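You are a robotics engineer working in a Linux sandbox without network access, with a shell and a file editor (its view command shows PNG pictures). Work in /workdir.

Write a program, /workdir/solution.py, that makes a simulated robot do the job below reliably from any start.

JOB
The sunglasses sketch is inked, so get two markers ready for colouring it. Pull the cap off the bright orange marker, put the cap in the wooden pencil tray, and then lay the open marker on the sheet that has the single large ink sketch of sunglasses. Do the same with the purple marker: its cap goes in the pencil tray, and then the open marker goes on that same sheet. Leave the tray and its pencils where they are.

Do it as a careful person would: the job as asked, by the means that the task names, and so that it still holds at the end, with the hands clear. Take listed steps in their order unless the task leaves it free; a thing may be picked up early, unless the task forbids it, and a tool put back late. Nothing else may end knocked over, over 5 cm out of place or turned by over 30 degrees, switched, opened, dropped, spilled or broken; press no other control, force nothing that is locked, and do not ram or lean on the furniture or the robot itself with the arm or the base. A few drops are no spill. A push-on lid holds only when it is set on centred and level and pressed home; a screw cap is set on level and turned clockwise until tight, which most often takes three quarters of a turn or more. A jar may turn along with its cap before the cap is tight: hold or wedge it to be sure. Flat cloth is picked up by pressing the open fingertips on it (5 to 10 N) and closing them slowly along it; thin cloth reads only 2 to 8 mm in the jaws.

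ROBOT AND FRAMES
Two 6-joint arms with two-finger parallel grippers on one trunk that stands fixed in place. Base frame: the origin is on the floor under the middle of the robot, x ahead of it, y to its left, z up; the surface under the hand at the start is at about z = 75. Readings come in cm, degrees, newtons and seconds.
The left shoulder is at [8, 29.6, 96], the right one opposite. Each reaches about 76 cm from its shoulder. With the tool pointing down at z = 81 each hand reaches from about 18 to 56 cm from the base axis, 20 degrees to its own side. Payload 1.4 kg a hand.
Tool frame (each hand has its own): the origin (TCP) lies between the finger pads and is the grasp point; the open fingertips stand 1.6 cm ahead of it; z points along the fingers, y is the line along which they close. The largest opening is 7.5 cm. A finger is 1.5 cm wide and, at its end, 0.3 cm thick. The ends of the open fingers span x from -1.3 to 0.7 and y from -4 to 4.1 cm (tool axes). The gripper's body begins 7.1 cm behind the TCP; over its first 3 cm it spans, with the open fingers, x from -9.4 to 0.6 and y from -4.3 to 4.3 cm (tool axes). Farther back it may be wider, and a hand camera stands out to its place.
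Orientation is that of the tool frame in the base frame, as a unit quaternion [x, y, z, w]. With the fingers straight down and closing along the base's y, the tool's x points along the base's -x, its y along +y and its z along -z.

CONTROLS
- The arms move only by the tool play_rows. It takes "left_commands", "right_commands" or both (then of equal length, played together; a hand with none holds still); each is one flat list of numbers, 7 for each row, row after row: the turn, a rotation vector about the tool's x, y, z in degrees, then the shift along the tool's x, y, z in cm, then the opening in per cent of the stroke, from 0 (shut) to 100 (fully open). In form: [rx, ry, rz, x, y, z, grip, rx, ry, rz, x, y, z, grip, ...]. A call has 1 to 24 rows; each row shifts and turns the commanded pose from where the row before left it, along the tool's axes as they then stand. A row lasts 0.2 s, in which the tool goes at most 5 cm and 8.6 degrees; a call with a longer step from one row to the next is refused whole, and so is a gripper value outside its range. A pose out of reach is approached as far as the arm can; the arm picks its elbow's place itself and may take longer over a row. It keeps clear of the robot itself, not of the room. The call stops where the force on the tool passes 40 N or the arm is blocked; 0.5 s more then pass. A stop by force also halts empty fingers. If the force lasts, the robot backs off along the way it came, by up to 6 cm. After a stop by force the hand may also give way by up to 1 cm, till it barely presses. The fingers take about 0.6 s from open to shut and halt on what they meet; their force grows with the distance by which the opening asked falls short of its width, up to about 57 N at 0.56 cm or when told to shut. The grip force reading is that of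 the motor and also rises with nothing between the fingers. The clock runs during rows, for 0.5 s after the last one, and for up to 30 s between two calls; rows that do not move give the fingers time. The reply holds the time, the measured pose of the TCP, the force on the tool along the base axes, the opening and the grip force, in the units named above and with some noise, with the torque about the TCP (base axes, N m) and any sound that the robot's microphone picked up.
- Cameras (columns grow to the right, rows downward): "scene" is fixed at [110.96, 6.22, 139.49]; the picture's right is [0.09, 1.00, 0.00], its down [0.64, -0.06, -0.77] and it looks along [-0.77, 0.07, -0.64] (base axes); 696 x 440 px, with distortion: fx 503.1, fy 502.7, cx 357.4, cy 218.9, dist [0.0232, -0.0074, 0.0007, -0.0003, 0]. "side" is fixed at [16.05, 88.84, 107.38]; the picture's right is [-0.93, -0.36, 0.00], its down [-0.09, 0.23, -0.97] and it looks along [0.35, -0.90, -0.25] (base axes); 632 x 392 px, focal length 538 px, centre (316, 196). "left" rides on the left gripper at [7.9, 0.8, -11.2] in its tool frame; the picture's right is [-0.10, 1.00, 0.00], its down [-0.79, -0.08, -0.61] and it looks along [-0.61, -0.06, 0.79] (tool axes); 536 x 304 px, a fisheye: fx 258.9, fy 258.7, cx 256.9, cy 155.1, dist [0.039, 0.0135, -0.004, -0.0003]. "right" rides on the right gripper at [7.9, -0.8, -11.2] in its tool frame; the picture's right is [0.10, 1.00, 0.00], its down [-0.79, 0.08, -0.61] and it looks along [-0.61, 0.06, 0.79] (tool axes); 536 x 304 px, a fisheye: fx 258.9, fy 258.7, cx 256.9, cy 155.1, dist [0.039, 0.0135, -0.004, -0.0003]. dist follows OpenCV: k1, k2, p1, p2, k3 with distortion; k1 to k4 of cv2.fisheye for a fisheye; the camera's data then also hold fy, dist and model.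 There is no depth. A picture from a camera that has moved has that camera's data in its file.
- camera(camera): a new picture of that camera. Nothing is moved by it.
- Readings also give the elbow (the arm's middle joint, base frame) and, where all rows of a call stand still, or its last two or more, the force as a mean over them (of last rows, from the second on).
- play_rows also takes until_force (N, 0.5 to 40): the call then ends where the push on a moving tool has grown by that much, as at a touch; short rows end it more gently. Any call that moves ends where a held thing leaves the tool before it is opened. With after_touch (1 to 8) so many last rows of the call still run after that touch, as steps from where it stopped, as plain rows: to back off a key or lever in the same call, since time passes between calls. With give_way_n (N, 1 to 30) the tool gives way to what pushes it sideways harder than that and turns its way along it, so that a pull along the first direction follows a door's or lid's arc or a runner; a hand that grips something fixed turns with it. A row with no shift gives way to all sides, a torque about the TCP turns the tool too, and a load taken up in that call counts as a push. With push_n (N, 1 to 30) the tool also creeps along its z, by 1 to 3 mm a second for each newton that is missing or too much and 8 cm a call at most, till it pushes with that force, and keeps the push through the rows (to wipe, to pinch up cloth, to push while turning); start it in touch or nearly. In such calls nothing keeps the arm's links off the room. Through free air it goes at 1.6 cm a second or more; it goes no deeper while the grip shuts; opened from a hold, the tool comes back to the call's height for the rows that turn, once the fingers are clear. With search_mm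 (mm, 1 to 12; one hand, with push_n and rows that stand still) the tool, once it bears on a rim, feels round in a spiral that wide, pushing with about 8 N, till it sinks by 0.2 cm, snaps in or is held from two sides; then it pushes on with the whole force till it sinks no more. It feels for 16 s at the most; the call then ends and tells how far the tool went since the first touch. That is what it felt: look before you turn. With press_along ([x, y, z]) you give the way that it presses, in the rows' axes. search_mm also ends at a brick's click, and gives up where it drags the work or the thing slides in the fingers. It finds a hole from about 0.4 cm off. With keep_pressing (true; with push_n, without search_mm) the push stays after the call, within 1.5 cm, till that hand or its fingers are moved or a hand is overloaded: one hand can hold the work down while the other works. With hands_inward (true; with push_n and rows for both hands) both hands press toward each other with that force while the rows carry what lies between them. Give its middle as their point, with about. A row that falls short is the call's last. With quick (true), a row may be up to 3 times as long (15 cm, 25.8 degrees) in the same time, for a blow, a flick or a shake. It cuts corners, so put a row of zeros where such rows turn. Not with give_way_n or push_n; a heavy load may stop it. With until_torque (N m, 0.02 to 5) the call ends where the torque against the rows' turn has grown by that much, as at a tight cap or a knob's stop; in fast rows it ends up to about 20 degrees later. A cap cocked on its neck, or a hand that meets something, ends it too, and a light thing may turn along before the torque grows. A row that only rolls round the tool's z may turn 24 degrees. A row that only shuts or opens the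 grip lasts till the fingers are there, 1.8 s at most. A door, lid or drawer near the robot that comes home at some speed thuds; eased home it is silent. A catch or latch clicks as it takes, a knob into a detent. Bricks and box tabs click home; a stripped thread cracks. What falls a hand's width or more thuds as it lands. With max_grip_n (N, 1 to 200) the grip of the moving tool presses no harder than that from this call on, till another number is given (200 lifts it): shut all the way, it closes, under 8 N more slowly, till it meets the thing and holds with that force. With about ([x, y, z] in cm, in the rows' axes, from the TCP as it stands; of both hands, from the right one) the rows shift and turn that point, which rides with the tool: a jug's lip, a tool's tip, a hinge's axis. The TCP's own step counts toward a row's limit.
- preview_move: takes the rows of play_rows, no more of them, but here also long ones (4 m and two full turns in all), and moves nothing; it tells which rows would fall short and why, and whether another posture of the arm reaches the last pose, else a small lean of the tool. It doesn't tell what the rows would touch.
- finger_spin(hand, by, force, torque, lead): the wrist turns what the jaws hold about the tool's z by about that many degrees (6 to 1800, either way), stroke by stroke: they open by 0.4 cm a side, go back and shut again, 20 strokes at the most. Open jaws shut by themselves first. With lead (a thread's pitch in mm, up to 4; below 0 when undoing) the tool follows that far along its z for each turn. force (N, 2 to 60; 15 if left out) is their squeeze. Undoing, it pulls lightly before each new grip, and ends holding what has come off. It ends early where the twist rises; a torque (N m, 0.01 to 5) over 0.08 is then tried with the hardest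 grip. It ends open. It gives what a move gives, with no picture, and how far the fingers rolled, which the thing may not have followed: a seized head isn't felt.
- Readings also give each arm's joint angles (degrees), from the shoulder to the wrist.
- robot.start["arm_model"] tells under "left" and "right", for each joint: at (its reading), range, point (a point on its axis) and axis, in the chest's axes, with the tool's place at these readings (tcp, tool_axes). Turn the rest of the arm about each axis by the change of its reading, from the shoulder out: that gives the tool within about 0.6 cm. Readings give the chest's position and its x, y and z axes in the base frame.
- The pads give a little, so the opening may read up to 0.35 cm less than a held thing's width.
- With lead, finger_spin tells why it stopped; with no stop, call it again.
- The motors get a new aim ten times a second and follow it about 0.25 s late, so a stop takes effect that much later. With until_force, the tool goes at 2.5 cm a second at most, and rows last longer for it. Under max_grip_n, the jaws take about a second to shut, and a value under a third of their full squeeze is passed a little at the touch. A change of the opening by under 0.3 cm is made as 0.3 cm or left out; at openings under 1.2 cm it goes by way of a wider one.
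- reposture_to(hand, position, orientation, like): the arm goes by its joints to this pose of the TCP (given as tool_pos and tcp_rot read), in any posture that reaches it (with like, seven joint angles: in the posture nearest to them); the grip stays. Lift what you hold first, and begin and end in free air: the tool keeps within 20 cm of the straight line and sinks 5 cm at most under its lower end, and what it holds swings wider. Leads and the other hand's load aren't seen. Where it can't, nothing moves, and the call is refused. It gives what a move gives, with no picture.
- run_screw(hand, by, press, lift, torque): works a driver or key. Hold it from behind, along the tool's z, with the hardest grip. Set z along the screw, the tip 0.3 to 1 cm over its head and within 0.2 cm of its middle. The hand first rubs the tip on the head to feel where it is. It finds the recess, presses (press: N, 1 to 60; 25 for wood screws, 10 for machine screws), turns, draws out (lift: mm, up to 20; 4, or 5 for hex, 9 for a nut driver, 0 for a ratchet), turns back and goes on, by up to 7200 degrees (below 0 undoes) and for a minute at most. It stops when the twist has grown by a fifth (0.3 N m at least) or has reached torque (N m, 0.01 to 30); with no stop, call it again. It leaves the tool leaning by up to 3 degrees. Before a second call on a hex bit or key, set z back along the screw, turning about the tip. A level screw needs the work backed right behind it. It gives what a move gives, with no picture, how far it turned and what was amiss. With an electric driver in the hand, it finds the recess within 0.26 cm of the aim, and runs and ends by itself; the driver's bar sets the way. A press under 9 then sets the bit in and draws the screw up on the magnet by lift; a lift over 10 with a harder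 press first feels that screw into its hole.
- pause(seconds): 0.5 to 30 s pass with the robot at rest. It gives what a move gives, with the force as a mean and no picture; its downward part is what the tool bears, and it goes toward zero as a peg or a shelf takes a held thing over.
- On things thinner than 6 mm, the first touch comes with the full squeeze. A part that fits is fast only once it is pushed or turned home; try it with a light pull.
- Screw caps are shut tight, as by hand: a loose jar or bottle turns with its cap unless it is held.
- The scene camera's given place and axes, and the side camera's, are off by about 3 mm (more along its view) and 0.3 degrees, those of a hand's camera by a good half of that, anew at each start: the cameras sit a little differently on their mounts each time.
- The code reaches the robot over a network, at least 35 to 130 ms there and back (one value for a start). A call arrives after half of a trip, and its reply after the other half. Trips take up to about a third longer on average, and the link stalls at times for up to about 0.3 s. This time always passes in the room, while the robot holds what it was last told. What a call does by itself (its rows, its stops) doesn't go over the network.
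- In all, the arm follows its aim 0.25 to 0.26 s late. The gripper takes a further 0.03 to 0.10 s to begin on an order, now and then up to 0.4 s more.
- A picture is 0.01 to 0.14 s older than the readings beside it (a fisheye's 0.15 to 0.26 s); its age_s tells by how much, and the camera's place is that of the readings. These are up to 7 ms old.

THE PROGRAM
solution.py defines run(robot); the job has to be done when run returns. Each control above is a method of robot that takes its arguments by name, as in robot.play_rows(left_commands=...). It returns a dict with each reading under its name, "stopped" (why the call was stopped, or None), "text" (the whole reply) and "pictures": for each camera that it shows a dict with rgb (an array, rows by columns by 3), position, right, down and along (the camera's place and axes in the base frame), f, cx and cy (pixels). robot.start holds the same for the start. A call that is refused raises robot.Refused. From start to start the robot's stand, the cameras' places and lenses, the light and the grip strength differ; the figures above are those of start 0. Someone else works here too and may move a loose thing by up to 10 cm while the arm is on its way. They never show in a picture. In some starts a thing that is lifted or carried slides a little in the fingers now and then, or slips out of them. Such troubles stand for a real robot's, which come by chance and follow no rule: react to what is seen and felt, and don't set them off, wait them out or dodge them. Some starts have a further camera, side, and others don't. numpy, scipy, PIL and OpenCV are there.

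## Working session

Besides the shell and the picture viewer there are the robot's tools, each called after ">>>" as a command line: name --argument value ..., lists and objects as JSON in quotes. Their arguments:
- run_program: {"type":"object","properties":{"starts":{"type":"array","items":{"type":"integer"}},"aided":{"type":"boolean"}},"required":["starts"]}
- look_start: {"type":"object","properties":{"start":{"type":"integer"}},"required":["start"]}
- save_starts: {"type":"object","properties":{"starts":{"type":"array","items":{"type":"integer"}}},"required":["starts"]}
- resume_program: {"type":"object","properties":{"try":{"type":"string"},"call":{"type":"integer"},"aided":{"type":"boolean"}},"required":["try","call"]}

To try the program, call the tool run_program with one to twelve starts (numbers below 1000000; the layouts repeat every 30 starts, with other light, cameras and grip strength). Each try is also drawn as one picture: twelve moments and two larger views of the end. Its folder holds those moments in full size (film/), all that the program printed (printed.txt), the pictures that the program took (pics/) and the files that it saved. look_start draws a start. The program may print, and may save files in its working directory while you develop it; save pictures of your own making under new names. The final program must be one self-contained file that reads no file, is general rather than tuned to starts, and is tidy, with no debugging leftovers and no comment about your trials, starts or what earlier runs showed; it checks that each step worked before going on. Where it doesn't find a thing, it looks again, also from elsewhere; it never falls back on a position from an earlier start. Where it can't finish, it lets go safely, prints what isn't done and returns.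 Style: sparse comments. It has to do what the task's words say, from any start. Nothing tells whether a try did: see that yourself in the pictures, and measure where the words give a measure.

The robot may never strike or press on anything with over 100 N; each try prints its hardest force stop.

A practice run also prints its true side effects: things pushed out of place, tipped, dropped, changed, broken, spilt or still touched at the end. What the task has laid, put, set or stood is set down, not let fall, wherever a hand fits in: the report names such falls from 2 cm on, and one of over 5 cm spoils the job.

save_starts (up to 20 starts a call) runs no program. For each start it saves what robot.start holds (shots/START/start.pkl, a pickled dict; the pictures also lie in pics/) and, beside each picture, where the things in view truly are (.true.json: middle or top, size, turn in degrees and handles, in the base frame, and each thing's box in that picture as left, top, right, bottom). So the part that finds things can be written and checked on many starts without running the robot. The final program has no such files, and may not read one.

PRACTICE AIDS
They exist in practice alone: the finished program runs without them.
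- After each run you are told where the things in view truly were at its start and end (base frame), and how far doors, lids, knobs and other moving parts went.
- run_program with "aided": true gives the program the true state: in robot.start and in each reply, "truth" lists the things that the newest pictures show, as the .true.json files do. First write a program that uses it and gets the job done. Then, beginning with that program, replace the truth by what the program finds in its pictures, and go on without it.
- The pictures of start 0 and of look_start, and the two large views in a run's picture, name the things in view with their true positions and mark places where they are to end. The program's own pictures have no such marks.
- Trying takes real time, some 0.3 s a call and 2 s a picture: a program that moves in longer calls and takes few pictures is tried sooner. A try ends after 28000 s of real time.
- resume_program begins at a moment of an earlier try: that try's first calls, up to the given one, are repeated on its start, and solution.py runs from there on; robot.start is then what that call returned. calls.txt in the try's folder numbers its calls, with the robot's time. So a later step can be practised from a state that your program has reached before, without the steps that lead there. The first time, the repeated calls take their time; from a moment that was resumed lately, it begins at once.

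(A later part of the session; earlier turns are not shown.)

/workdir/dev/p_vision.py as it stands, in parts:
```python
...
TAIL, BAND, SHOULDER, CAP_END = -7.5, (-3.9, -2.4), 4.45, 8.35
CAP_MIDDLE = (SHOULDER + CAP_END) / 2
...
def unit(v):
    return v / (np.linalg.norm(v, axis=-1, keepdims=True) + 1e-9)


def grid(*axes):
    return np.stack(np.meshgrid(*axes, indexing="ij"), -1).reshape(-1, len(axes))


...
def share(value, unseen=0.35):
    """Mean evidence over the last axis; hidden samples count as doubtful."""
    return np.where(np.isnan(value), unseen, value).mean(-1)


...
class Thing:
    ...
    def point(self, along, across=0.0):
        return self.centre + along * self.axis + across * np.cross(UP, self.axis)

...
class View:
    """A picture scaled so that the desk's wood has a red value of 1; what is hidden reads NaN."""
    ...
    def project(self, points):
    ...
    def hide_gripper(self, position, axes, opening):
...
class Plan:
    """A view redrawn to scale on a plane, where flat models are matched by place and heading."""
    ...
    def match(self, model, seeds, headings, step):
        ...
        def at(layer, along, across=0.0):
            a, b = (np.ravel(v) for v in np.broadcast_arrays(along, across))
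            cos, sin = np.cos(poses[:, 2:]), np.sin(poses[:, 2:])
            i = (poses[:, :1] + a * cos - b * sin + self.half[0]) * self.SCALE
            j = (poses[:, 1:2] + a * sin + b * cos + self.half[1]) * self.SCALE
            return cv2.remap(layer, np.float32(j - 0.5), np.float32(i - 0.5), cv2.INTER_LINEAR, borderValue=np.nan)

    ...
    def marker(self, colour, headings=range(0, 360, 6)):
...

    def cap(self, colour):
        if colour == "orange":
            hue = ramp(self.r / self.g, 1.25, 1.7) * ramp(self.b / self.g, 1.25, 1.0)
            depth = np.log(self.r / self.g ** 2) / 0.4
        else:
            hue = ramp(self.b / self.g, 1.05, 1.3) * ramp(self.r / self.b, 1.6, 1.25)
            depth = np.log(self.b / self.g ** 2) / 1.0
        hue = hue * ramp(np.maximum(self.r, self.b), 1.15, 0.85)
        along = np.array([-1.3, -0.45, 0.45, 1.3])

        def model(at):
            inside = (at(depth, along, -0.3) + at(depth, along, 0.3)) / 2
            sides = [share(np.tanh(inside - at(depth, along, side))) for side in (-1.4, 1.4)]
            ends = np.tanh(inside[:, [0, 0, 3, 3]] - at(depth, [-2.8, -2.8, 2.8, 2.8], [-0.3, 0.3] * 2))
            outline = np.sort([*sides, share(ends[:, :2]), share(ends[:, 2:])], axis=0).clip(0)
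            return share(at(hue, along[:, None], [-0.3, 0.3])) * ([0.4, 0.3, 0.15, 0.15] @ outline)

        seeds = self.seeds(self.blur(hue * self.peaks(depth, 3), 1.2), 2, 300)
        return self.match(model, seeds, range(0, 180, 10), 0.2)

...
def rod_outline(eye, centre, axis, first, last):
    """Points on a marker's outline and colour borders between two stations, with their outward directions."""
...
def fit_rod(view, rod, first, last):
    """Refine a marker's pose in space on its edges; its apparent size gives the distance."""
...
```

View /workdir/view/b.png

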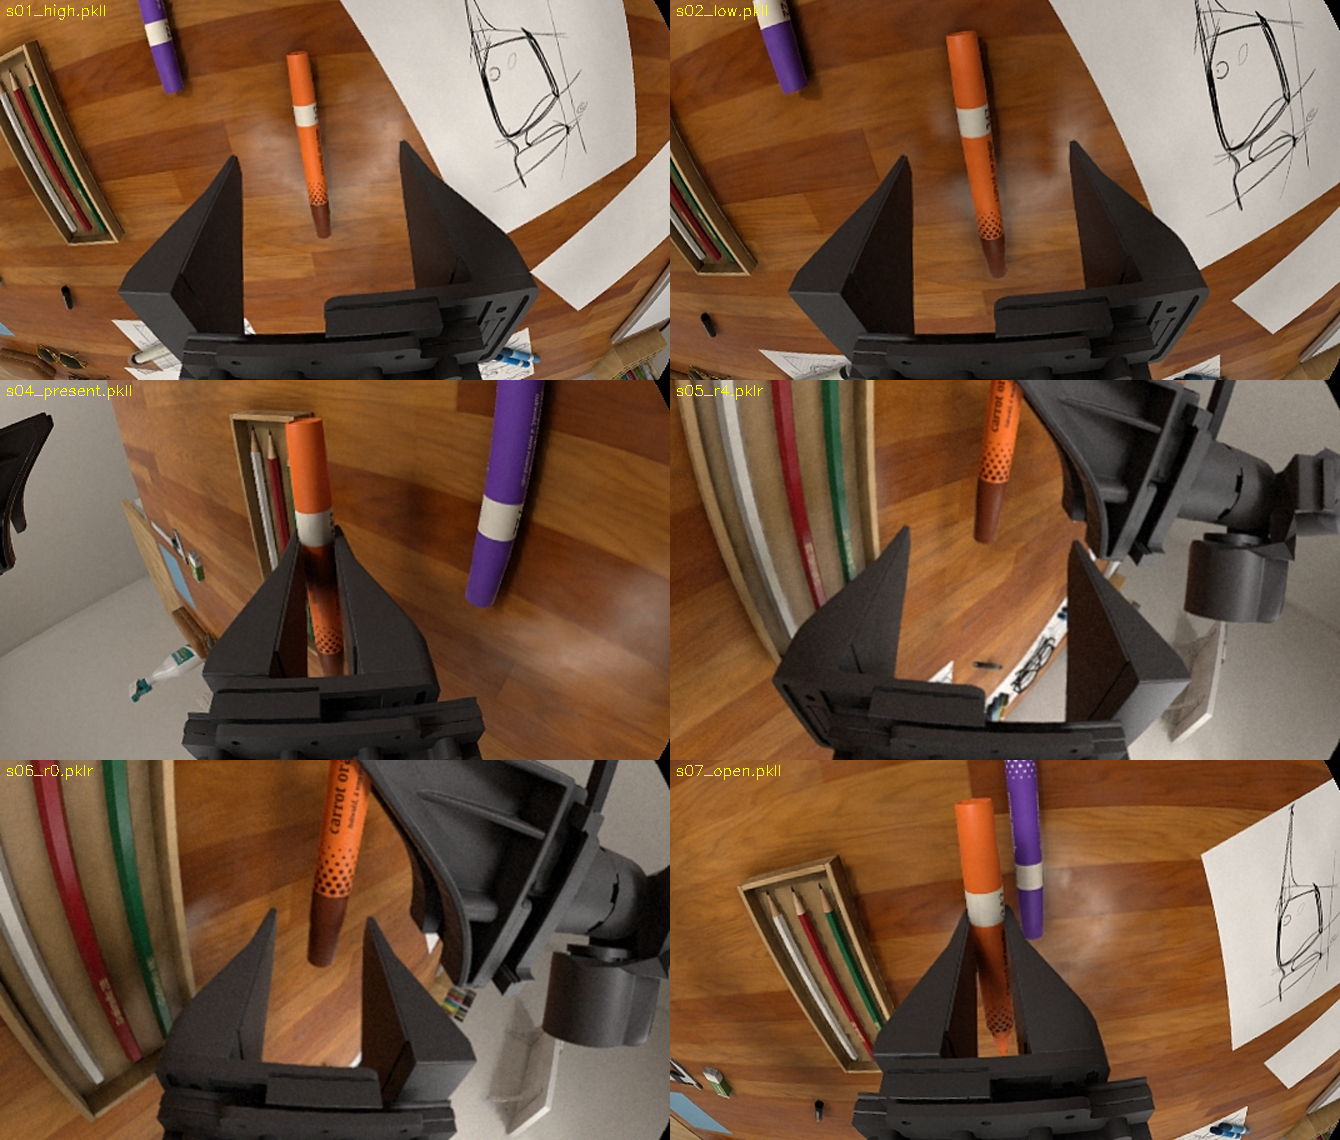

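View /workdir/view/c.png

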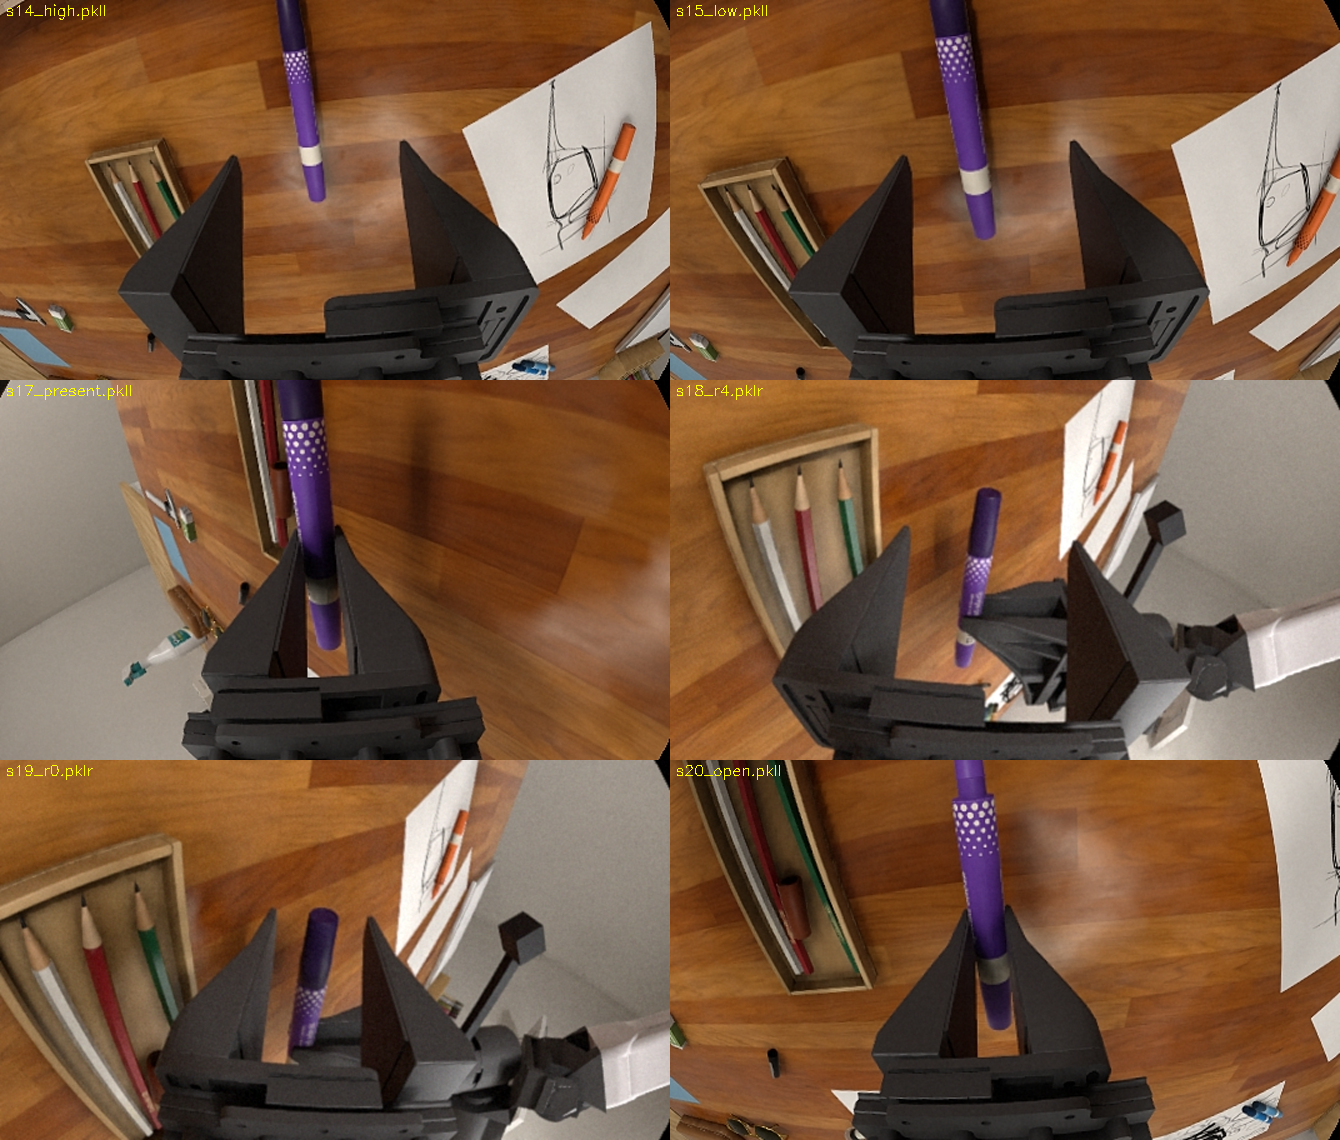

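View /workdir/view/a.png

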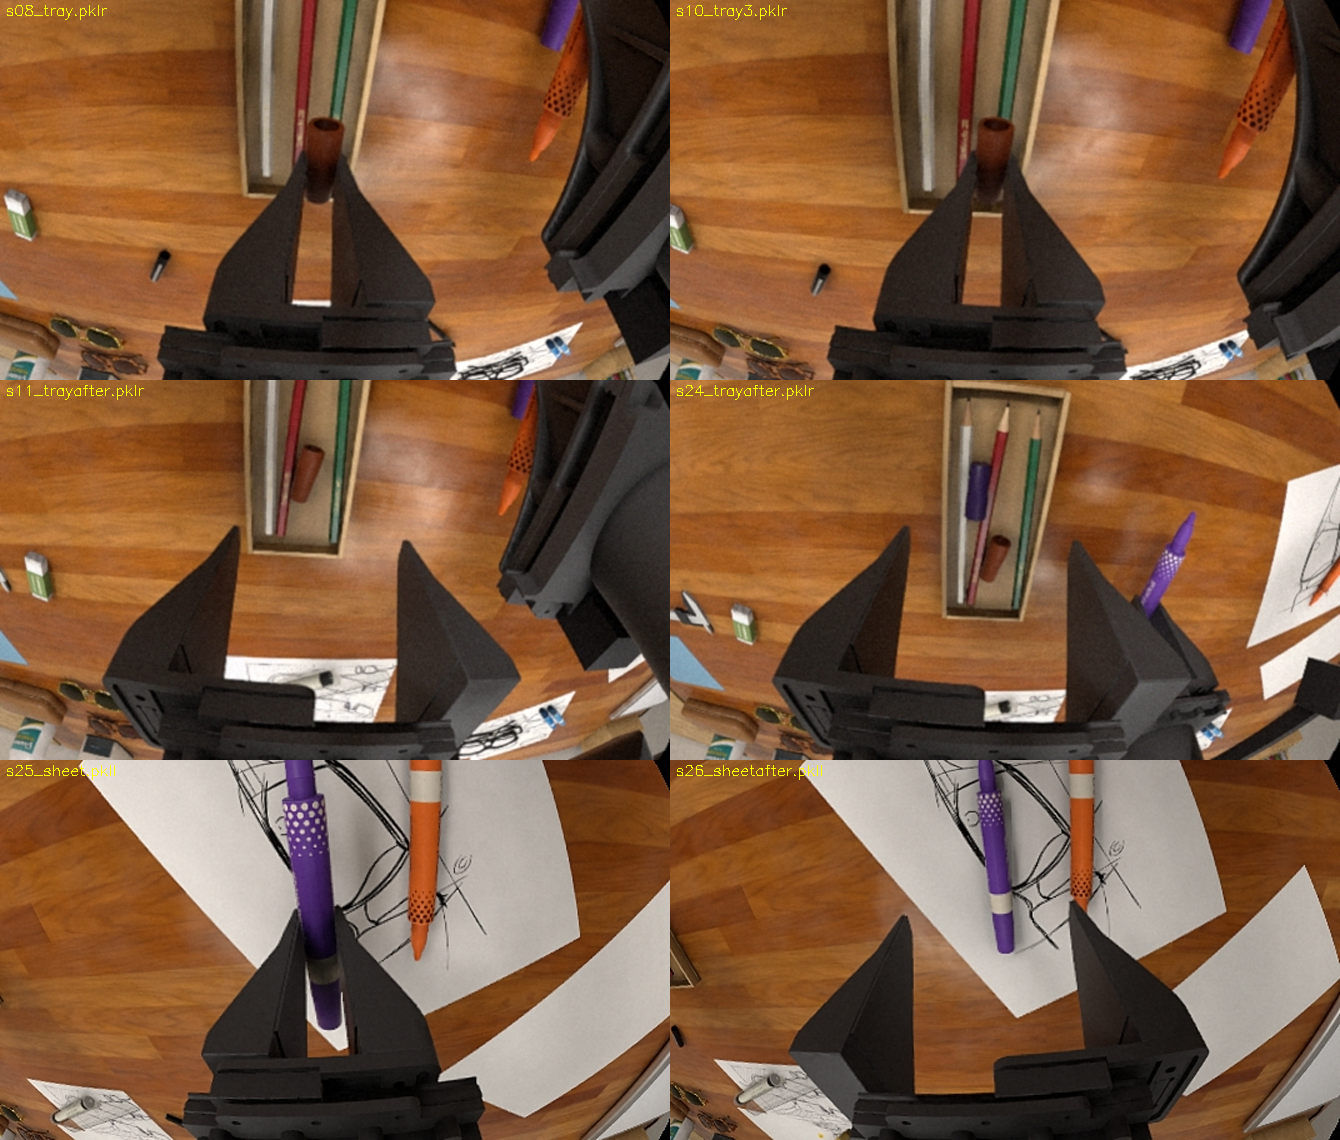

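```bash
cd /workdir && cat > dev/t5.py <<'E'
import sys,os,time,glob,pickle; sys.path.insert(0,'dev')
from p_vision import *
np.set_printoptions(precision=2,suppress=True,linewidth=170)
def load(run,n): return pickle.load(open(glob.glob(f'{run}/s{n:02d}_*.pkl')[0],'rb'))
def pose(r,h): return np.array(r[h+'_tool_pos']),Rotation.from_quat(r[h+'_tcp_rot']).as_matrix()
ims=[]
for run in sorted(glob.glob('runs/010_*')):
  for n,col,h0 in ((1,'orange',0),(2,'orange',0),(3,'orange',0),(14,'purple',180),(15,'purple',180),(16,'purple',180)):
    d=load(run,n); p,R=pose(d['r'],'left'); v=View(d['left']); v.hide_gripper(p,R,d['r']['left_width'])
    T={t['name']:t for t in d['truth']}; t=T[('carrot orange' if col=='orange' else 'grape purple')+' marker']
    m=Plan(v,np.r_[p[:2],75.76],(18,16)).marker(col)
    f=fit_rod(v,m,TAIL,CAP_END)
    print(run[-1],n,'true',np.array(t['centre']),'plan',m.centre,round(m.heading,1),round(m.score,2),'rod',f.centre,f.axis,round(f.score,2),'tool',(m.point(-2)-p)@R,(f.point(-2)-p)@R)
E
python dev/t5.py
```

```text
1 1 true [46.5  6.  75.8] plan [46.02  5.5  75.76] 1.9 0.97 rod [46.21  5.61 74.9 ] [1.   0.06 0.  ] 1.0 tool [-1.49 -0.53 10.13] [-1.67 -0.46 10.99]
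1 2 true [46.5  6.  75.8] plan [46.56  6.17 75.76] 2.9 0.98 rod [46.26  6.27 75.78] [ 1.    0.05 -0.04] 0.94 tool [0.05 0.02 3.84] [0.34 0.12 3.75]
1 3 true [46.5  6.  75.8] plan [46.61  6.07 75.76] 1.9 0.97 rod [46.28  6.2  75.89] [ 1.    0.05 -0.01] 0.93 tool [-0.04  0.04  1.07] [0.28 0.14 0.91]
1 14 true [32.5 -3.  75.8] plan [32.16 -3.55 75.76] -176.3 0.97 rod [31.57 -3.35 76.15] [-1.   -0.05  0.08] 1.0 tool [-2.67 -0.09 10.11] [-2.09  0.07  9.88]
1 15 true [32.5 -3.  75.8] plan [33.39 -3.11 75.76] -171.5 0.94 rod [33.48 -3.01 74.55] [-1.   -0.07 -0.  ] 0.92 tool [-1.99  0.1   3.59] [-2.1   0.05  4.79]
1 16 true [32.5 -3.  75.8] plan [33.62 -2.98 75.76] -175.3 0.94 rod [33.09 -2.83 76.16] [-0.99 -0.04  0.13] 0.89 tool [-2.01  0.38  1.18] [-1.46  0.45  1.04]
3 1 true [46.5 16.  75.8] plan [46.84 14.81 75.76] 0.0 0.98 rod [46.76 14.95 75.45] [1.   0.02 0.08] 0.94 tool [-2.44 -1.36 10.06] [-2.36 -1.26 10.53]
3 2 true [46.5 16.  75.8] plan [46.73 15.14 75.76] 0.0 0.98 rod [46.29 15.36 75.84] [1.   0.02 0.05] 0.99 tool [-0.25 -0.97  3.76] [ 0.19 -0.79  3.78]
3 3 true [46.5 16.  75.8] plan [46.06 15.11 75.76] 0.0 0.96 rod [46.04 15.36 75.87] [1.   0.02 0.05] 0.96 tool [ 0.36 -0.92  0.93] [ 0.38 -0.71  0.91]
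3 14 true [32.5  7.  75.8] plan [32.97  5.34 75.76] -179.4 0.98 rod [32.56  5.48 75.74] [-1.   -0.01  0.06] 0.96 tool [-3.62 -1.48  9.95] [-3.2  -1.36 10.09]
3 15 true [32.5  7.  75.8] plan [32.59  5.69 75.76] 180.0 0.92 rod [32.35  5.8  75.82] [-1.   -0.01  0.02] 0.95 tool [-1.2  -1.31  3.76] [-0.95 -1.17  3.73]
3 16 true [32.5  7.  75.8] plan [32.93  5.69 75.76] -176.9 0.89 rod [33.12  5.69 74.88] [-1.   -0.03 -0.03] 0.86 tool [-1.44 -1.18  1.09] [-1.63 -1.22  1.92]
4 1 true [46.5  6.  75.8] plan [46.31  5.31 75.76] 0.0 0.98 rod [46.41  5.41 75.17] [1.   0.01 0.05] 1.0 tool [-1.77 -0.5  10.32] [-1.87 -0.41 11.  ]
4 2 true [46.5  6.  75.8] plan [46.72  5.73 75.76] 0.6 0.98 rod [46.45  5.77 75.46] [1.   0.01 0.04] 0.92 tool [-0.24 -0.32  3.51] [ 0.03 -0.28  3.88]
4 3 true [46.5  6.  75.8] plan [46.3   5.81 75.76] 1.2 0.93 rod [46.17  5.83 75.81] [1.   0.01 0.02] 0.94 tool [-0.17 -0.44  0.94] [-0.05 -0.39  0.92]
4 14 true [32.5 -3.  75.8] plan [32.38 -3.77 75.76] 180.0 0.98 rod [31.97 -3.56 76.02] [-1.    0.    0.03] 0.99 tool [-2.78 -0.64 10.13] [-2.36 -0.44  9.93]
4 15 true [32.5 -3.  75.8] plan [32.73 -3.47 75.76] 179.4 0.91 rod [32.46 -3.35 75.85] [-1.   -0.    0.05] 0.95 tool [-1.43 -0.72  3.57] [-1.15 -0.58  3.58]
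4 16 true [32.5 -3.  75.8] plan [32.72 -3.39 75.76] -179.4 0.91 rod [32.36 -3.33 76.03] [-1.    0.    0.06] 0.91 tool [-1.15 -0.29  0.97] [-0.78 -0.25  0.82]
5 1 true [46.5 11.  75.8] plan [46.13 11.17 75.76] -2.2 0.96 rod [46.26 11.2  74.55] [ 1.   -0.04 -0.01] 0.99 tool [-1.89  0.11 10.17] [-2.02  0.14 11.36]
5 2 true [46.5 11.  75.8] plan [46.53 11.28 75.76] -2.5 0.98 rod [46.55 11.35 74.96] [ 1.   -0.04  0.04] 0.87 tool [-0.05  0.35  3.88] [-0.06  0.41  4.76]
5 3 true [46.5 11.  75.8] plan [46.64 11.27 75.76] -2.9 0.97 rod [46.62 11.35 75.08] [ 1.   -0.04 -0.04] 0.85 tool [-0.04  0.43  0.93] [-0.01  0.51  1.52]
5 14 true [32.5  2.  75.8] plan [32.54  3.01 75.76] 175.9 0.93 rod [31.9   2.82 75.69] [-1.    0.04  0.08] 1.0 tool [-2.85  0.86 10.12] [-2.2   0.72 10.35]
5 15 true [32.5  2.  75.8] plan [32.78  2.68 75.76] 176.9 0.91 rod [32.42  2.82 75.86] [-1.    0.04  0.09] 1.0 tool [-1.33  0.52  3.67] [-0.97  0.69  3.75]
5 16 true [32.5  2.  75.8] plan [32.98  2.58 75.76] 178.8 0.9 rod [32.79  2.78 75.74] [-0.99  0.04  0.1 ] 0.94 tool [-1.37  0.67  0.97] [-1.16  0.83  1.19]
6 1 true [46.5 16.  75.8] plan [47.06 15.04 75.76] 0.0 0.98 rod [46.9  15.17 75.59] [1.   0.   0.07] 0.96 tool [-2.64 -1.07 10.2 ] [-2.48 -0.95 10.52]
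6 2 true [46.5 16.  75.8] plan [46.61 15.41 75.76] 0.6 0.97 rod [46.4  15.49 75.56] [1.   0.01 0.06] 0.98 tool [-0.1  -0.63  3.78] [ 0.11 -0.54  4.11]
6 3 true [46.5 16.  75.8] plan [45.96 15.25 75.76] -1.2 0.95 rod [46.15 15.5  75.52] [ 1.   -0.    0.02] 0.89 tool [ 0.71 -0.65  0.86] [ 0.52 -0.44  1.13]
6 14 true [32.5  7.  75.8] plan [32.61  5.3  75.76] 180.0 0.98 rod [32.19  5.55 76.03] [-1.  0. -0.] 0.99 tool [-3.31 -1.62  9.96] [-2.89 -1.37  9.67]
6 15 true [32.5  7.  75.8] plan [32.62  5.79 75.76] 179.4 0.91 rod [32.5   5.88 75.67] [-1.    0.    0.01] 0.92 tool [-1.   -1.11  3.8 ] [-0.88 -0.99  3.91]
6 16 true [32.5  7.  75.8] plan [33.06  6.11 75.76] 179.4 0.88 rod [32.77  6.01 75.9 ] [-1.    0.01  0.07] 0.89 tool [-1.54 -0.96  1.01] [-1.25 -1.07  1.02]
7 1 true [46.5  6.  75.8] plan [46.3   6.09 75.76] 0.0 0.96 rod [46.4   6.18 75.21] [1.   0.01 0.03] 1.0 tool [-1.9   0.14 10.18] [-1.99  0.22 10.79]
7 2 true [46.5  6.  75.8] plan [46.93  6.17 75.76] 1.2 0.98 rod [46.51  6.27 75.52] [1.   0.01 0.03] 0.82 tool [-0.47  0.17  3.75] [-0.06  0.29  4.05]
7 3 true [46.5  6.  75.8] plan [46.52  6.2  75.76] 1.2 0.96 rod [46.24  6.23 76.02] [ 1.    0.01 -0.01] 0.95 tool [-0.26  0.06  1.09] [0.02 0.12 0.81]
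7 14 true [32.5 -3.  75.8] plan [32.64 -2.68 75.76] -179.4 0.97 rod [32.22 -2.56 76.25] [-1.   -0.01  0.05] 1.0 tool [-3.33  0.77 10.3 ] [-2.9   0.87  9.9 ]
7 15 true [32.5 -3.  75.8] plan [33.08 -2.9  75.76] -179.4 0.9 rod [32.85 -2.69 76.06] [-1.  -0.   0.1] 0.94 tool [-1.53  0.2   3.83] [-1.3   0.4   3.72]
7 16 true [32.5 -3.  75.8] plan [33.58 -3.   75.76] -177.1 0.94 rod [33.68 -2.85 75.  ] [-1.   -0.02  0.01] 0.83 tool [-2.04  0.14  1.11] [-2.14  0.25  1.89]
8 1 true [46.5 11.  75.8] plan [46.52 10.12 75.76] -0.6 0.97 rod [46.42 10.21 75.65] [ 1.   -0.01  0.04] 0.94 tool [-1.97 -0.93 10.15] [-1.87 -0.83 10.33]
8 2 true [46.5 11.  75.8] plan [46.95 10.42 75.76] 0.0 0.98 rod [46.59 10.5  75.53] [ 1.   -0.01  0.05] 0.94 tool [-0.46 -0.53  3.81] [-0.1  -0.43  4.13]
8 3 true [46.5 11.  75.8] plan [46.42 10.47 75.76] 0.0 0.96 rod [46.26 10.57 75.89] [ 1.   -0.01  0.03] 0.95 tool [ 0.18 -0.47  0.89] [ 0.33 -0.35  0.82]
8 14 true [32.5  2.  75.8] plan [33.02  0.88 75.76] 178.8 0.97 rod [32.68  1.01 75.67] [-1.    0.02  0.07] 0.96 tool [-3.54 -0.93 10.16] [-3.19 -0.79 10.39]
8 15 true [32.5  2.  75.8] plan [32.9   1.16 75.76] 179.4 0.9 rod [32.59  1.37 75.87] [-1.    0.02  0.03] 0.95 tool [-1.41 -0.86  3.71] [-1.1  -0.66  3.67]
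8 16 true [32.5  2.  75.8] plan [32.9   1.23 75.76] -179.4 0.89 rod [32.83  1.37 75.61] [-1.    0.01  0.03] 0.86 tool [-1.4  -0.71  0.97] [-1.33 -0.62  1.19]
9 1 true [46.5 16.  75.8] plan [46.78 15.32 75.76] 1.9 0.98 rod [46.56 15.43 75.53] [1.   0.05 0.04] 0.94 tool [-2.51 -1.08 10.14] [-2.29 -1.01 10.44]
9 2 true [46.5 16.  75.8] plan [46.84 15.67 75.76] 3.1 0.97 rod [46.41 15.77 75.7 ] [1.   0.06 0.03] 0.97 tool [-0.4  -0.42  3.76] [ 0.03 -0.33  3.88]
9 3 true [46.5 16.  75.8] plan [46.3  15.76 75.76] 3.5 0.96 rod [46.23 15.82 75.76] [1.   0.06 0.03] 0.97 tool [ 0.38 -0.25  0.89] [ 0.44 -0.18  0.95]
9 14 true [32.5  7.  75.8] plan [32.93  5.83 75.76] -177.1 0.98 rod [32.16  6.01 76.01] [-1.   -0.05  0.03] 1.0 tool [-3.35 -0.97  9.9 ] [-2.58 -0.8   9.71]
9 15 true [32.5  7.  75.8] plan [33.08  6.12 75.76] -177.1 0.92 rod [32.73  6.24 75.8 ] [-1.   -0.05  0.07] 0.87 tool [-1.58 -0.8   3.87] [-1.23 -0.68  3.98]
9 16 true [32.5  7.  75.8] plan [33.26  6.01 75.76] -174.0 0.95 rod [33.56  5.98 74.36] [-1.   -0.07 -0.05] 0.86 tool [-1.83 -0.78  0.97] [-2.13 -0.85  2.27]
```

```bash
cd /workdir && cat > dev/t6.py <<'E'
import sys,os,time,glob,pickle; sys.path.insert(0,'dev')
from p_vision import *
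np.set_printoptions(precision=2,suppress=True,linewidth=170)
def load(run,n): return pickle.load(open(glob.glob(f'{run}/s{n:02d}_*.pkl')[0],'rb'))
def pose(r,h): return np.array(r[h+'_tool_pos']),Rotation.from_quat(r[h+'_tcp_rot']).as_matrix()
ims=[];pl=[]
for run in sorted(glob.glob('runs/010_*')):
  row=[];prow=[]
  for n,col,sg in ((5,'orange',1),(6,'orange',1),(18,'purple',-1),(19,'purple',-1)):
    d=load(run,n); p,R=pose(d['r'],'right'); v=View(d['right']); v.hide_gripper(p,R,d['r']['right_width'])
    T={t['name']:t for t in d['truth']}; t=T[('carrot orange' if col=='orange' else 'grape purple')+' marker cap']
    pL,RL=pose(d['r'],'left'); s0=5.5 if sg>0 else 6.5
    ax=-RL[:,0]*sg; c=pL+RL[:,2]*.9+(7.5-s0)*ax
    P=Plan(v,c+CAP_MIDDLE*ax,(8,5),(ax,np.cross(-R[:,2],ax)))
    prow.append(cv2.resize(np.nan_to_num(np.dstack([P.b,P.g,P.r])*150).clip(0,255).astype(np.uint8),None,fx=3,fy=3,interpolation=cv2.INTER_NEAREST))
    print(run[-1],n,'true-guess',np.array(t['centre'])-(c+CAP_MIDDLE*ax),t['yaw'],t['tilt'])
  pl.append(np.vstack(prow))
cv2.imwrite('view/a.png',np.hstack(pl))
E
python dev/t6.py
```

```text
1 5 true-guess [-0.37 -0.88 -0.41] -95.0 88
1 6 true-guess [-0.37 -0.88 -0.41] -95.0 88
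1 18 true-guess [-0.37 -0.1  -0.88] -95.0 91
1 19 true-guess [-0.38 -0.1  -0.88] -95.0 91
3 5 true-guess [ 0.3   0.91 -0.86] -88.0 91
3 6 true-guess [ 0.3   0.91 -0.86] -88.0 91
3 18 true-guess [-0.01  0.36 -0.54] -89.0 90
3 19 true-guess [-0.01  0.36 -0.54] -89.0 90
4 5 true-guess [ 0.28  0.12 -0.31] -90.0 90
4 6 true-guess [ 0.28  0.12 -0.31] -90.0 90
4 18 true-guess [-0.11  0.22  0.01] -89.0 90
4 19 true-guess [-0.11  0.22 -0.09] -89.0 90
5 5 true-guess [-0.26 -0.51  0.  ] -88.0 92
5 6 true-guess [-0.26 -0.51  0.  ] -88.0 92
5 18 true-guess [-0.28 -0.67  0.24] -90.0 90
5 19 true-guess [-0.28 -0.67  0.24] -90.0 90
6 5 true-guess [ 0.17  1.11 -0.67] -87.0 91
6 6 true-guess [ 0.17  1.11 -0.67] -87.0 92
6 18 true-guess [ 0.08  0.5  -0.23] -88.0 89
6 19 true-guess [ 0.08  0.5  -0.23] -88.0 89
7 5 true-guess [-0.09 -0.14  0.13] -91.0 90
7 6 true-guess [-0.09 -0.15  0.13] -91.0 90
7 18 true-guess [-0.12  0.18 -0.02] -92.0 91
7 19 true-guess [-0.12  0.19 -0.02] -92.0 91
8 5 true-guess [ 0.08  0.72 -0.39] -87.0 91
8 6 true-guess [ 0.08  0.72 -0.39] -87.0 91
8 18 true-guess [-0.09  0.17 -0.04] -88.0 89
8 19 true-guess [-0.09  0.17 -0.04] -88.0 89
9 5 true-guess [ 0.12  0.42 -0.58] -91.0 90
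9 6 true-guess [ 0.12  0.42 -0.58] -91.0 90
9 18 true-guess [ 0.12  0.4  -0.85] -93.0 91
9 19 true-guess [ 0.12  0.4  -0.85] -93.0 91
```

View /workdir/view/a.png

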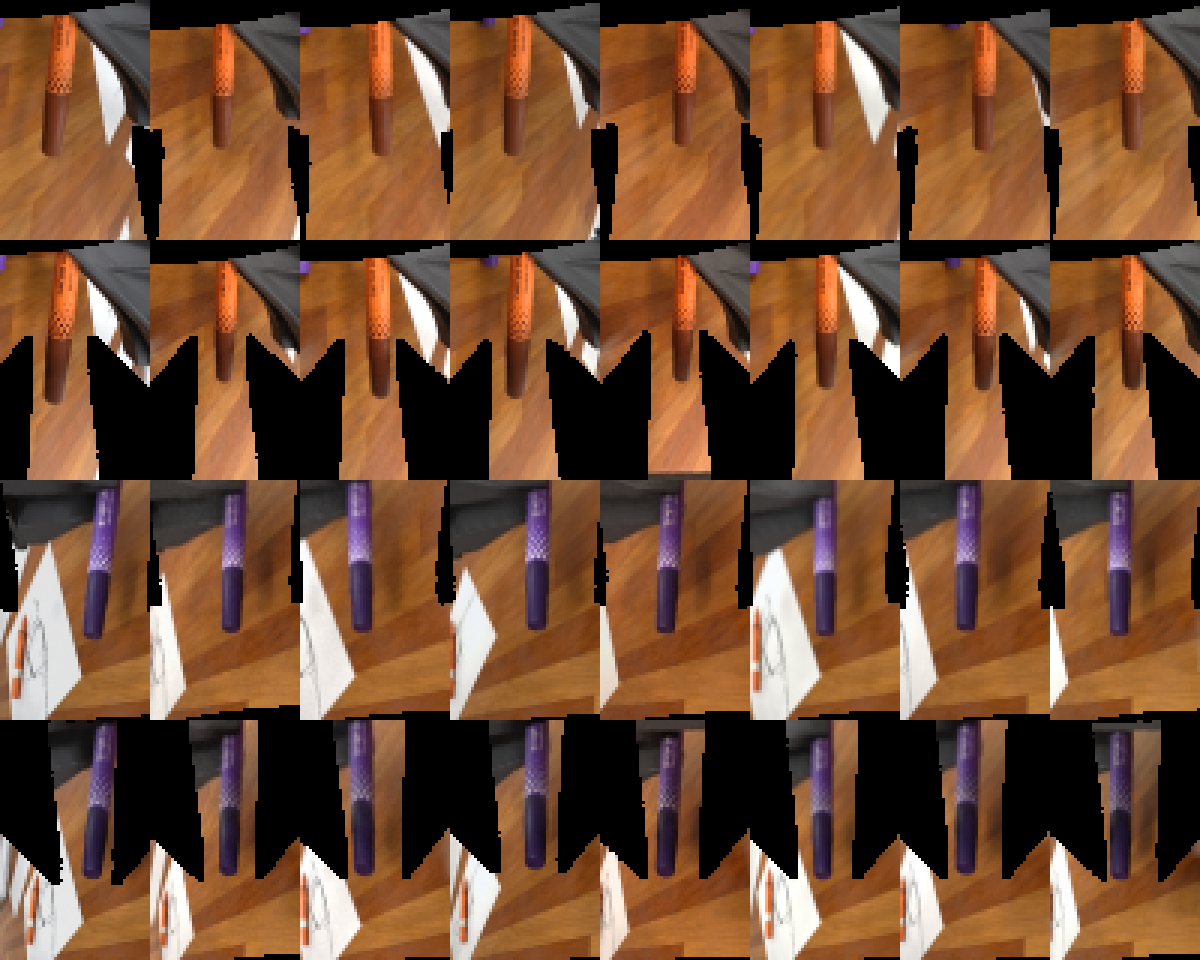

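```bash
cd /workdir && python - <<'E'
s=open('dev/p_vision.py').read()
s=s.replace('''    def cap(self, colour):
''','''    def capped_end(self, colour):
        tint, light = self.tint(colour), np.log(np.maximum(self.r, self.b))
        barrel, cap = np.array([0.4, 1.1, 1.8, 2.5]), np.array([5.0, 5.9, 6.8, 7.7])

        def model(at):
            beside = np.fmax(at(tint, barrel, -1.3), at(tint, barrel, 1.3))
            body = share(np.tanh((at(tint, barrel, -0.45) + at(tint, barrel, 0.45)) / 2 - beside))
            sides = [share(np.tanh(2 * (at(light, cap, 1.1 * k) - at(light, cap, 0.4 * k)))) for k in (-1, 1)]
            ends = [share(np.tanh(2 * (at(light, s + d, [-0.3, 0, 0.3]) - at(light, s - d, [-0.3, 0, 0.3]))))
                    for s, d in ((SHOULDER, -0.35), (SHOULDER, -0.9), (CAP_END, 0.8))]
            return np.sqrt(body.clip(0)) * np.mean(sides + ends, 0)

        seeds = grid(np.arange(-3, 3.1, 0.4) - CAP_MIDDLE, np.arange(-3.6, 3.7, 0.4))
        return self.match(model, seeds, range(-30, 31, 3), 0.2)

    def cap(self, colour):
''')
open('dev/p_vision.py','w').write(s)
E
cat > dev/t6.py <<'E'
import sys,os,time,glob,pickle; sys.path.insert(0,'dev')
from p_vision import *
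np.set_printoptions(precision=2,suppress=True,linewidth=170)
def load(run,n): return pickle.load(open(glob.glob(f'{run}/s{n:02d}_*.pkl')[0],'rb'))
def pose(r,h): return np.array(r[h+'_tool_pos']),Rotation.from_quat(r[h+'_tcp_rot']).as_matrix()
ims=[];pl=[]
for run in sorted(glob.glob('runs/010_*')):
  row=[];prow=[]
  for n,col,sg in ((5,'orange',1),(6,'orange',1),(18,'purple',-1),(19,'purple',-1)):
    d=load(run,n); p,R=pose(d['r'],'right'); v=View(d['right']); v.hide_gripper(p,R,d['r']['right_width'])
    pL,RL=pose(d['r'],'left'); s0=5.5 if sg>0 else 6.5
    ax=-RL[:,0]*sg; c=pL+RL[:,2]*.9+(7.5-s0)*ax; g=c+CAP_MIDDLE*ax
    m=Plan(v,g,(9,6),(ax,unit(np.cross(-R[:,2],ax)))).capped_end(col)
    f=fit_rod(v,m,0,CAP_END)
    print(run[-1],n,'plan',(m.point(CAP_MIDDLE)-g)@R,round(m.score,2),'rod',(f.point(CAP_MIDDLE)-g)@R,f.axis@R,round(f.score,2),'tool',(f.point(CAP_MIDDLE)-p)@R)
    u=v.project(f.point(4.5)).astype(int); im=cv2.copyMakeBorder(d['right']['rgb'][:,:,::-1],100,100,100,100,0)[u[1]+30:u[1]+170,u[0]+65:u[0]+135]
    im=cv2.resize(im,None,fx=2.2,fy=2.2,interpolation=cv2.INTER_CUBIC)
    for q in v.project(rod_outline(v.eye,f.centre,f.axis,0,CAP_END)[0]): cv2.circle(im,tuple(np.round((q-u+[35.5,70.5])*2.2-.5).astype(int)),0,(0,255,0),-1)
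    prow.append(im)
  pl.append(np.vstack(prow))
cv2.imwrite('view/a.png',np.hstack(pl))
E
python dev/t6.py
```

```text
1 5 plan [-0.32 -1.61  0.  ] 0.62 rod [ 0.08 -1.4  -0.13] [-0.99 -0.16 -0.06] 0.88 tool [-0.35 -0.53  4.78]
1 6 plan [-0.71 -1.37 -0.  ] 0.8 rod [-0.32 -1.21 -0.02] [-0.98 -0.15 -0.11] 0.82 tool [-0.75 -0.33  0.95]
1 18 plan [ 0.2  -1.61 -0.  ] 0.8 rod [ 0.46 -1.38 -0.05] [ 0.99  0.12 -0.02] 0.98 tool [-0.84 -0.75  4.09]
1 19 plan [-0.04 -1.21 -0.  ] 0.76 rod [ 0.34 -1.34 -0.03] [ 0.99  0.11 -0.01] 1.0 tool [-1.02 -0.66  0.06]
3 5 plan [-0.09 -0.34  0.  ] 0.59 rod [-0.49 -0.16  1.35] [-1.   -0.04  0.06] 0.85 tool [-0.09 -0.14  4.81]
3 6 plan [ 0.1  -0.06  0.  ] 0.74 rod [-0.33  0.09  1.46] [-1.   -0.03  0.05] 0.96 tool [0.03 0.14 0.86]
3 18 plan [-0.24 -0.62  0.01] 0.79 rod [-0.27 -0.45  0.64] [ 1.    0.05 -0.06] 1.0 tool [-0.97 -0.31  4.59]
3 19 plan [-0.19 -0.42  0.01] 0.74 rod [-0.25 -0.24  0.66] [ 1.    0.05 -0.06] 1.0 tool [-1.18 -0.07  0.59]
4 5 plan [-0.3   0.25  0.  ] 0.64 rod [-0.32  0.43  0.36] [-1.   -0.01 -0.  ] 0.87 tool [-0.07  0.54  4.68]
4 6 plan [-0.8   0.18 -0.  ] 0.8 rod [-0.43  0.35  0.45] [-1.    0.01 -0.03] 0.93 tool [-0.24  0.57  0.79]
4 18 plan [-0.47  0.72  0.01] 0.81 rod [ 0.14  0.85 -0.45] [ 1.   -0.03 -0.04] 1.0 tool [-0.82  0.61  4.04]
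4 19 plan [-0.34  0.63  0.01] 0.75 rod [ 0.25  0.73 -0.33] [ 1.   -0.02 -0.06] 1.0 tool [-0.87  0.59  0.28]
5 5 plan [-0.51 -0.91  0.  ] 0.6 rod [-0.52 -0.74  0.82] [-0.99 -0.11 -0.03] 0.81 tool [-0.83 -0.41  5.79]
5 6 plan [-0.72 -0.65 -0.  ] 0.76 rod [-0.59 -0.51  0.62] [-0.99 -0.09 -0.05] 0.83 tool [-0.75 -0.2   1.7 ]
5 18 plan [-0.6 -1.  -0. ] 0.8 rod [ 0.05 -0.82 -0.49] [ 1.    0.02 -0.01] 1.0 tool [-1.28 -0.65  4.83]
5 19 plan [-0.82 -0.9  -0.  ] 0.75 rod [-0.   -0.71 -0.56] [ 1.    0.01 -0.02] 1.0 tool [-1.23 -0.52  0.8 ]
6 5 plan [ 0.11  0.43 -0.  ] 0.56 rod [-0.24  0.64  1.23] [-1.   -0.05  0.05] 0.84 tool [-0.05  0.43  4.53]
6 6 plan [ 0.06  0.36 -0.  ] 0.7 rod [-0.14  0.61  1.24] [-1.   -0.05  0.06] 0.96 tool [0.03 0.43 0.54]
6 18 plan [0.  0.4 0. ] 0.77 rod [-0.06  0.56  0.3 ] [ 1.    0.04 -0.01] 1.0 tool [-1.03  0.45  4.4 ]
6 19 plan [ 0.    0.44 -0.  ] 0.73 rod [0.05 0.59 0.36] [ 1.    0.04 -0.02] 0.99 tool [-0.9   0.36  0.4 ]
7 5 plan [ 0.02 -0.25 -0.  ] 0.59 rod [-0.04 -0.07  0.65] [-1.   -0.04  0.04] 0.86 tool [ 0.05 -0.18  5.42]
7 6 plan [ 0.05  0.04 -0.  ] 0.79 rod [-0.17  0.14  0.85] [-1.   -0.04  0.  ] 0.94 tool [-0.23  0.17  1.69]
7 18 plan [-0.05 -0.15  0.  ] 0.79 rod [-0.06  0.01  0.78] [ 1.    0.   -0.02] 1.0 tool [-1.08 -0.22  5.27]
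7 19 plan [0.19 0.03 0.  ] 0.79 rod [-0.03  0.22  0.75] [ 1.   -0.01 -0.01] 1.0 tool [-1.19  0.19  1.22]
8 5 plan [-0.15  0.4   0.  ] 0.58 rod [-0.13  0.59  0.49] [-1.   -0.02  0.06] 0.87 tool [0.02 0.34 4.31]
8 6 plan [-0.53  0.43  0.  ] 0.71 rod [-0.62  0.73  1.2 ] [-1.   -0.04 -0.03] 0.84 tool [-0.5   0.66  1.01]
8 18 plan [-0.45  0.42 -0.  ] 0.81 rod [-0.02  0.55 -0.17] [ 1.    0.02 -0.01] 1.0 tool [-1.17  0.55  4.22]
8 19 plan [-0.4   0.44 -0.01] 0.78 rod [ 0.11  0.56 -0.1 ] [ 1.    0.02 -0.01] 1.0 tool [-0.95  0.46  0.26]
9 5 plan [-0.39  0.27  0.  ] 0.58 rod [-0.    0.51  0.44] [-1.   -0.03  0.01] 0.8 tool [0.15 0.65 4.37]
9 6 plan [-0.19  0.28  0.  ] 0.71 rod [-0.29  0.61  1.02] [-1.   -0.05 -0.07] 0.82 tool [-0.2   0.85  0.88]
9 18 plan [-0.05  0.24 -0.  ] 0.78 rod [0.11 0.39 0.31] [ 1.    0.02 -0.01] 1.0 tool [-0.78  0.71  4.09]
9 19 plan [-0.01  0.08 -0.  ] 0.69 rod [0.24 0.35 0.32] [ 1.    0.01 -0.01] 0.99 tool [-0.63  0.66  0.04]
```

View /workdir/view/a.png

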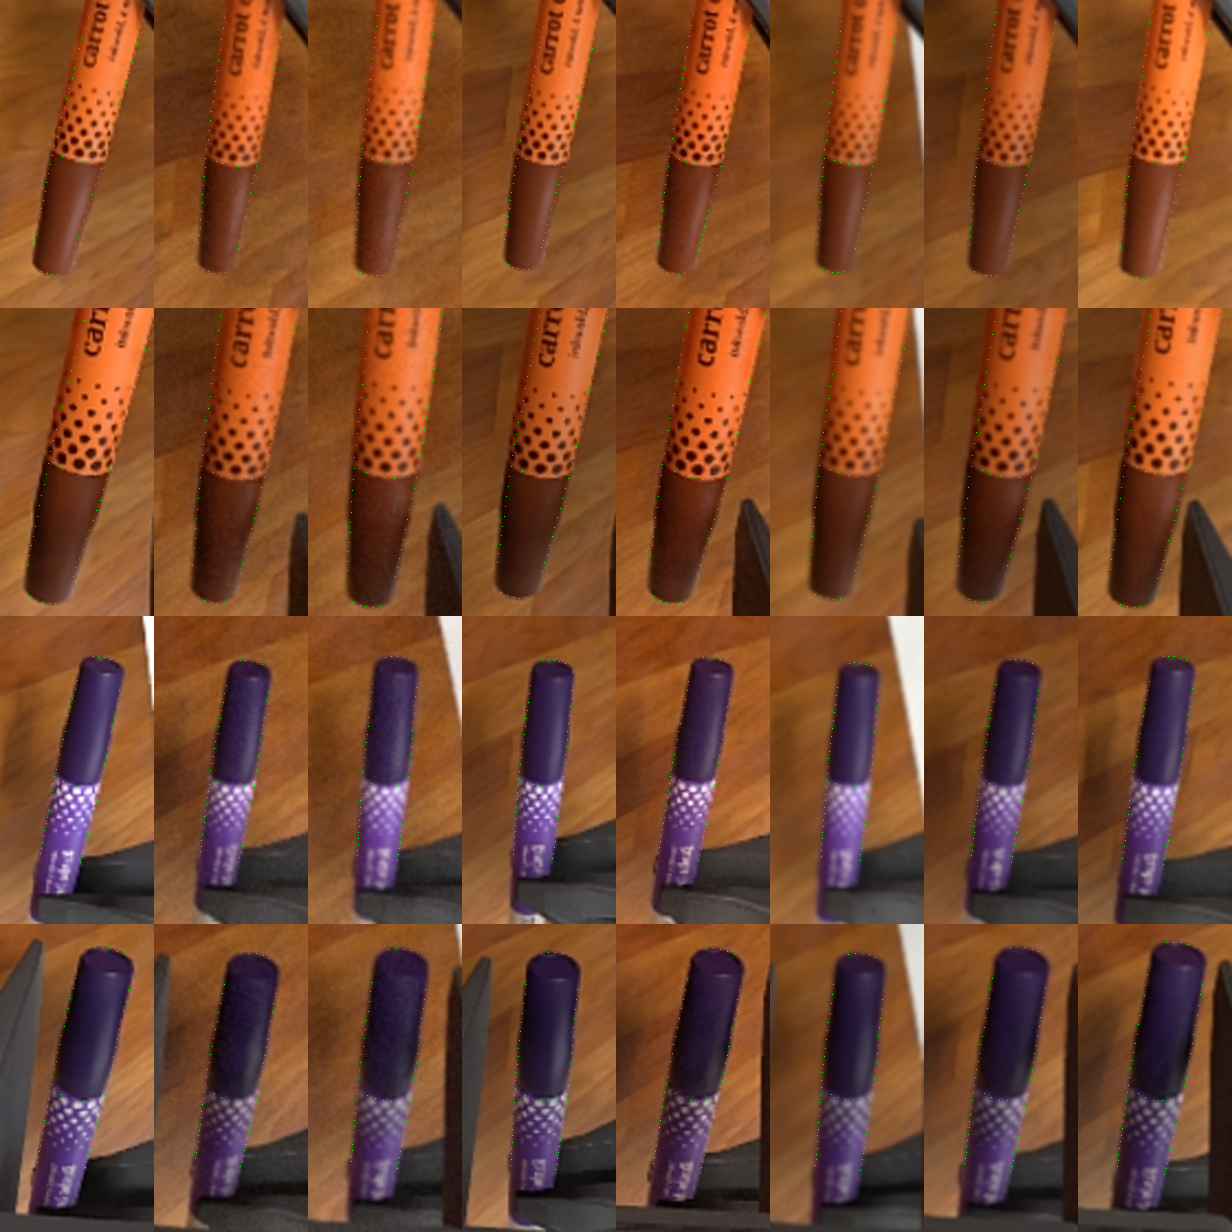

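```bash
cd /workdir && cat > dev/t7.py <<'E'
import sys,os,time,glob,pickle; sys.path.insert(0,'dev')
from p_vision import *
np.set_printoptions(precision=2,suppress=True,linewidth=170)
def load(run,n): return pickle.load(open(glob.glob(f'{run}/s{n:02d}_*.pkl')[0],'rb'))
def pose(r,h): return np.array(r[h+'_tool_pos']),Rotation.from_quat(r[h+'_tcp_rot']).as_matrix()
pl=[]
for run in sorted(glob.glob('runs/010_*')):
  prow=[]
  for n,col,sg in ((10,'orange',1),(23,'purple',-1)):
    d=load(run,n); p,R=pose(d['r'],'right')
    T={t['name']:t for t in d['truth']}; t=T[('carrot orange' if col=='orange' else 'grape purple')+' marker cap']
    print(run[-1],n,(t['centre']-p)@R,d['r']['right_width'],t['tilt'],t['yaw'])
    prow.append(cv2.resize(d['right']['rgb'][70:200,225:295,::-1],None,fx=2.2,fy=2.2,interpolation=cv2.INTER_CUBIC))
  pl.append(np.vstack(prow))
cv2.imwrite('view/a.png',np.hstack(pl))
E
python dev/t7.py
```

```text
1 10 [-0.35  0.28  0.59] 1.35 85 133.0
1 23 [-1.53  0.49  0.72] 1.32 95 139.0
3 10 [ 0.09 -0.24  1.32] 1.33 89 95.0
3 23 [-1.1  -0.02  1.03] 1.33 89 87.0
4 10 [ 0.32 -0.09  0.54] 1.33 88 101.0
4 23 [-0.86 -0.23  0.67] 1.36 88 78.0
5 10 [0.03 0.21 1.14] 1.35 93 68.0
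5 23 [-1.25  0.24  1.1 ] 1.32 91 170.0
6 10 [ 0.22 -0.25  0.5 ] 1.33 91 86.0
6 23 [-0.89 -0.38  0.41] 1.36 89 85.0
7 10 [ 0.04 -0.13  1.42] 1.32 91 83.0
7 23 [-0.79 -0.05  1.38] 1.32 92 105.0
8 10 [ 0.17 -0.34  0.64] 1.34 91 84.0
8 23 [-0.87 -0.43  0.59] 1.37 89 86.0
9 10 [ 0.31 -0.66  0.38] 1.34 89 97.0
9 23 [-0.66 -0.63  0.37] 1.37 92 103.0
```

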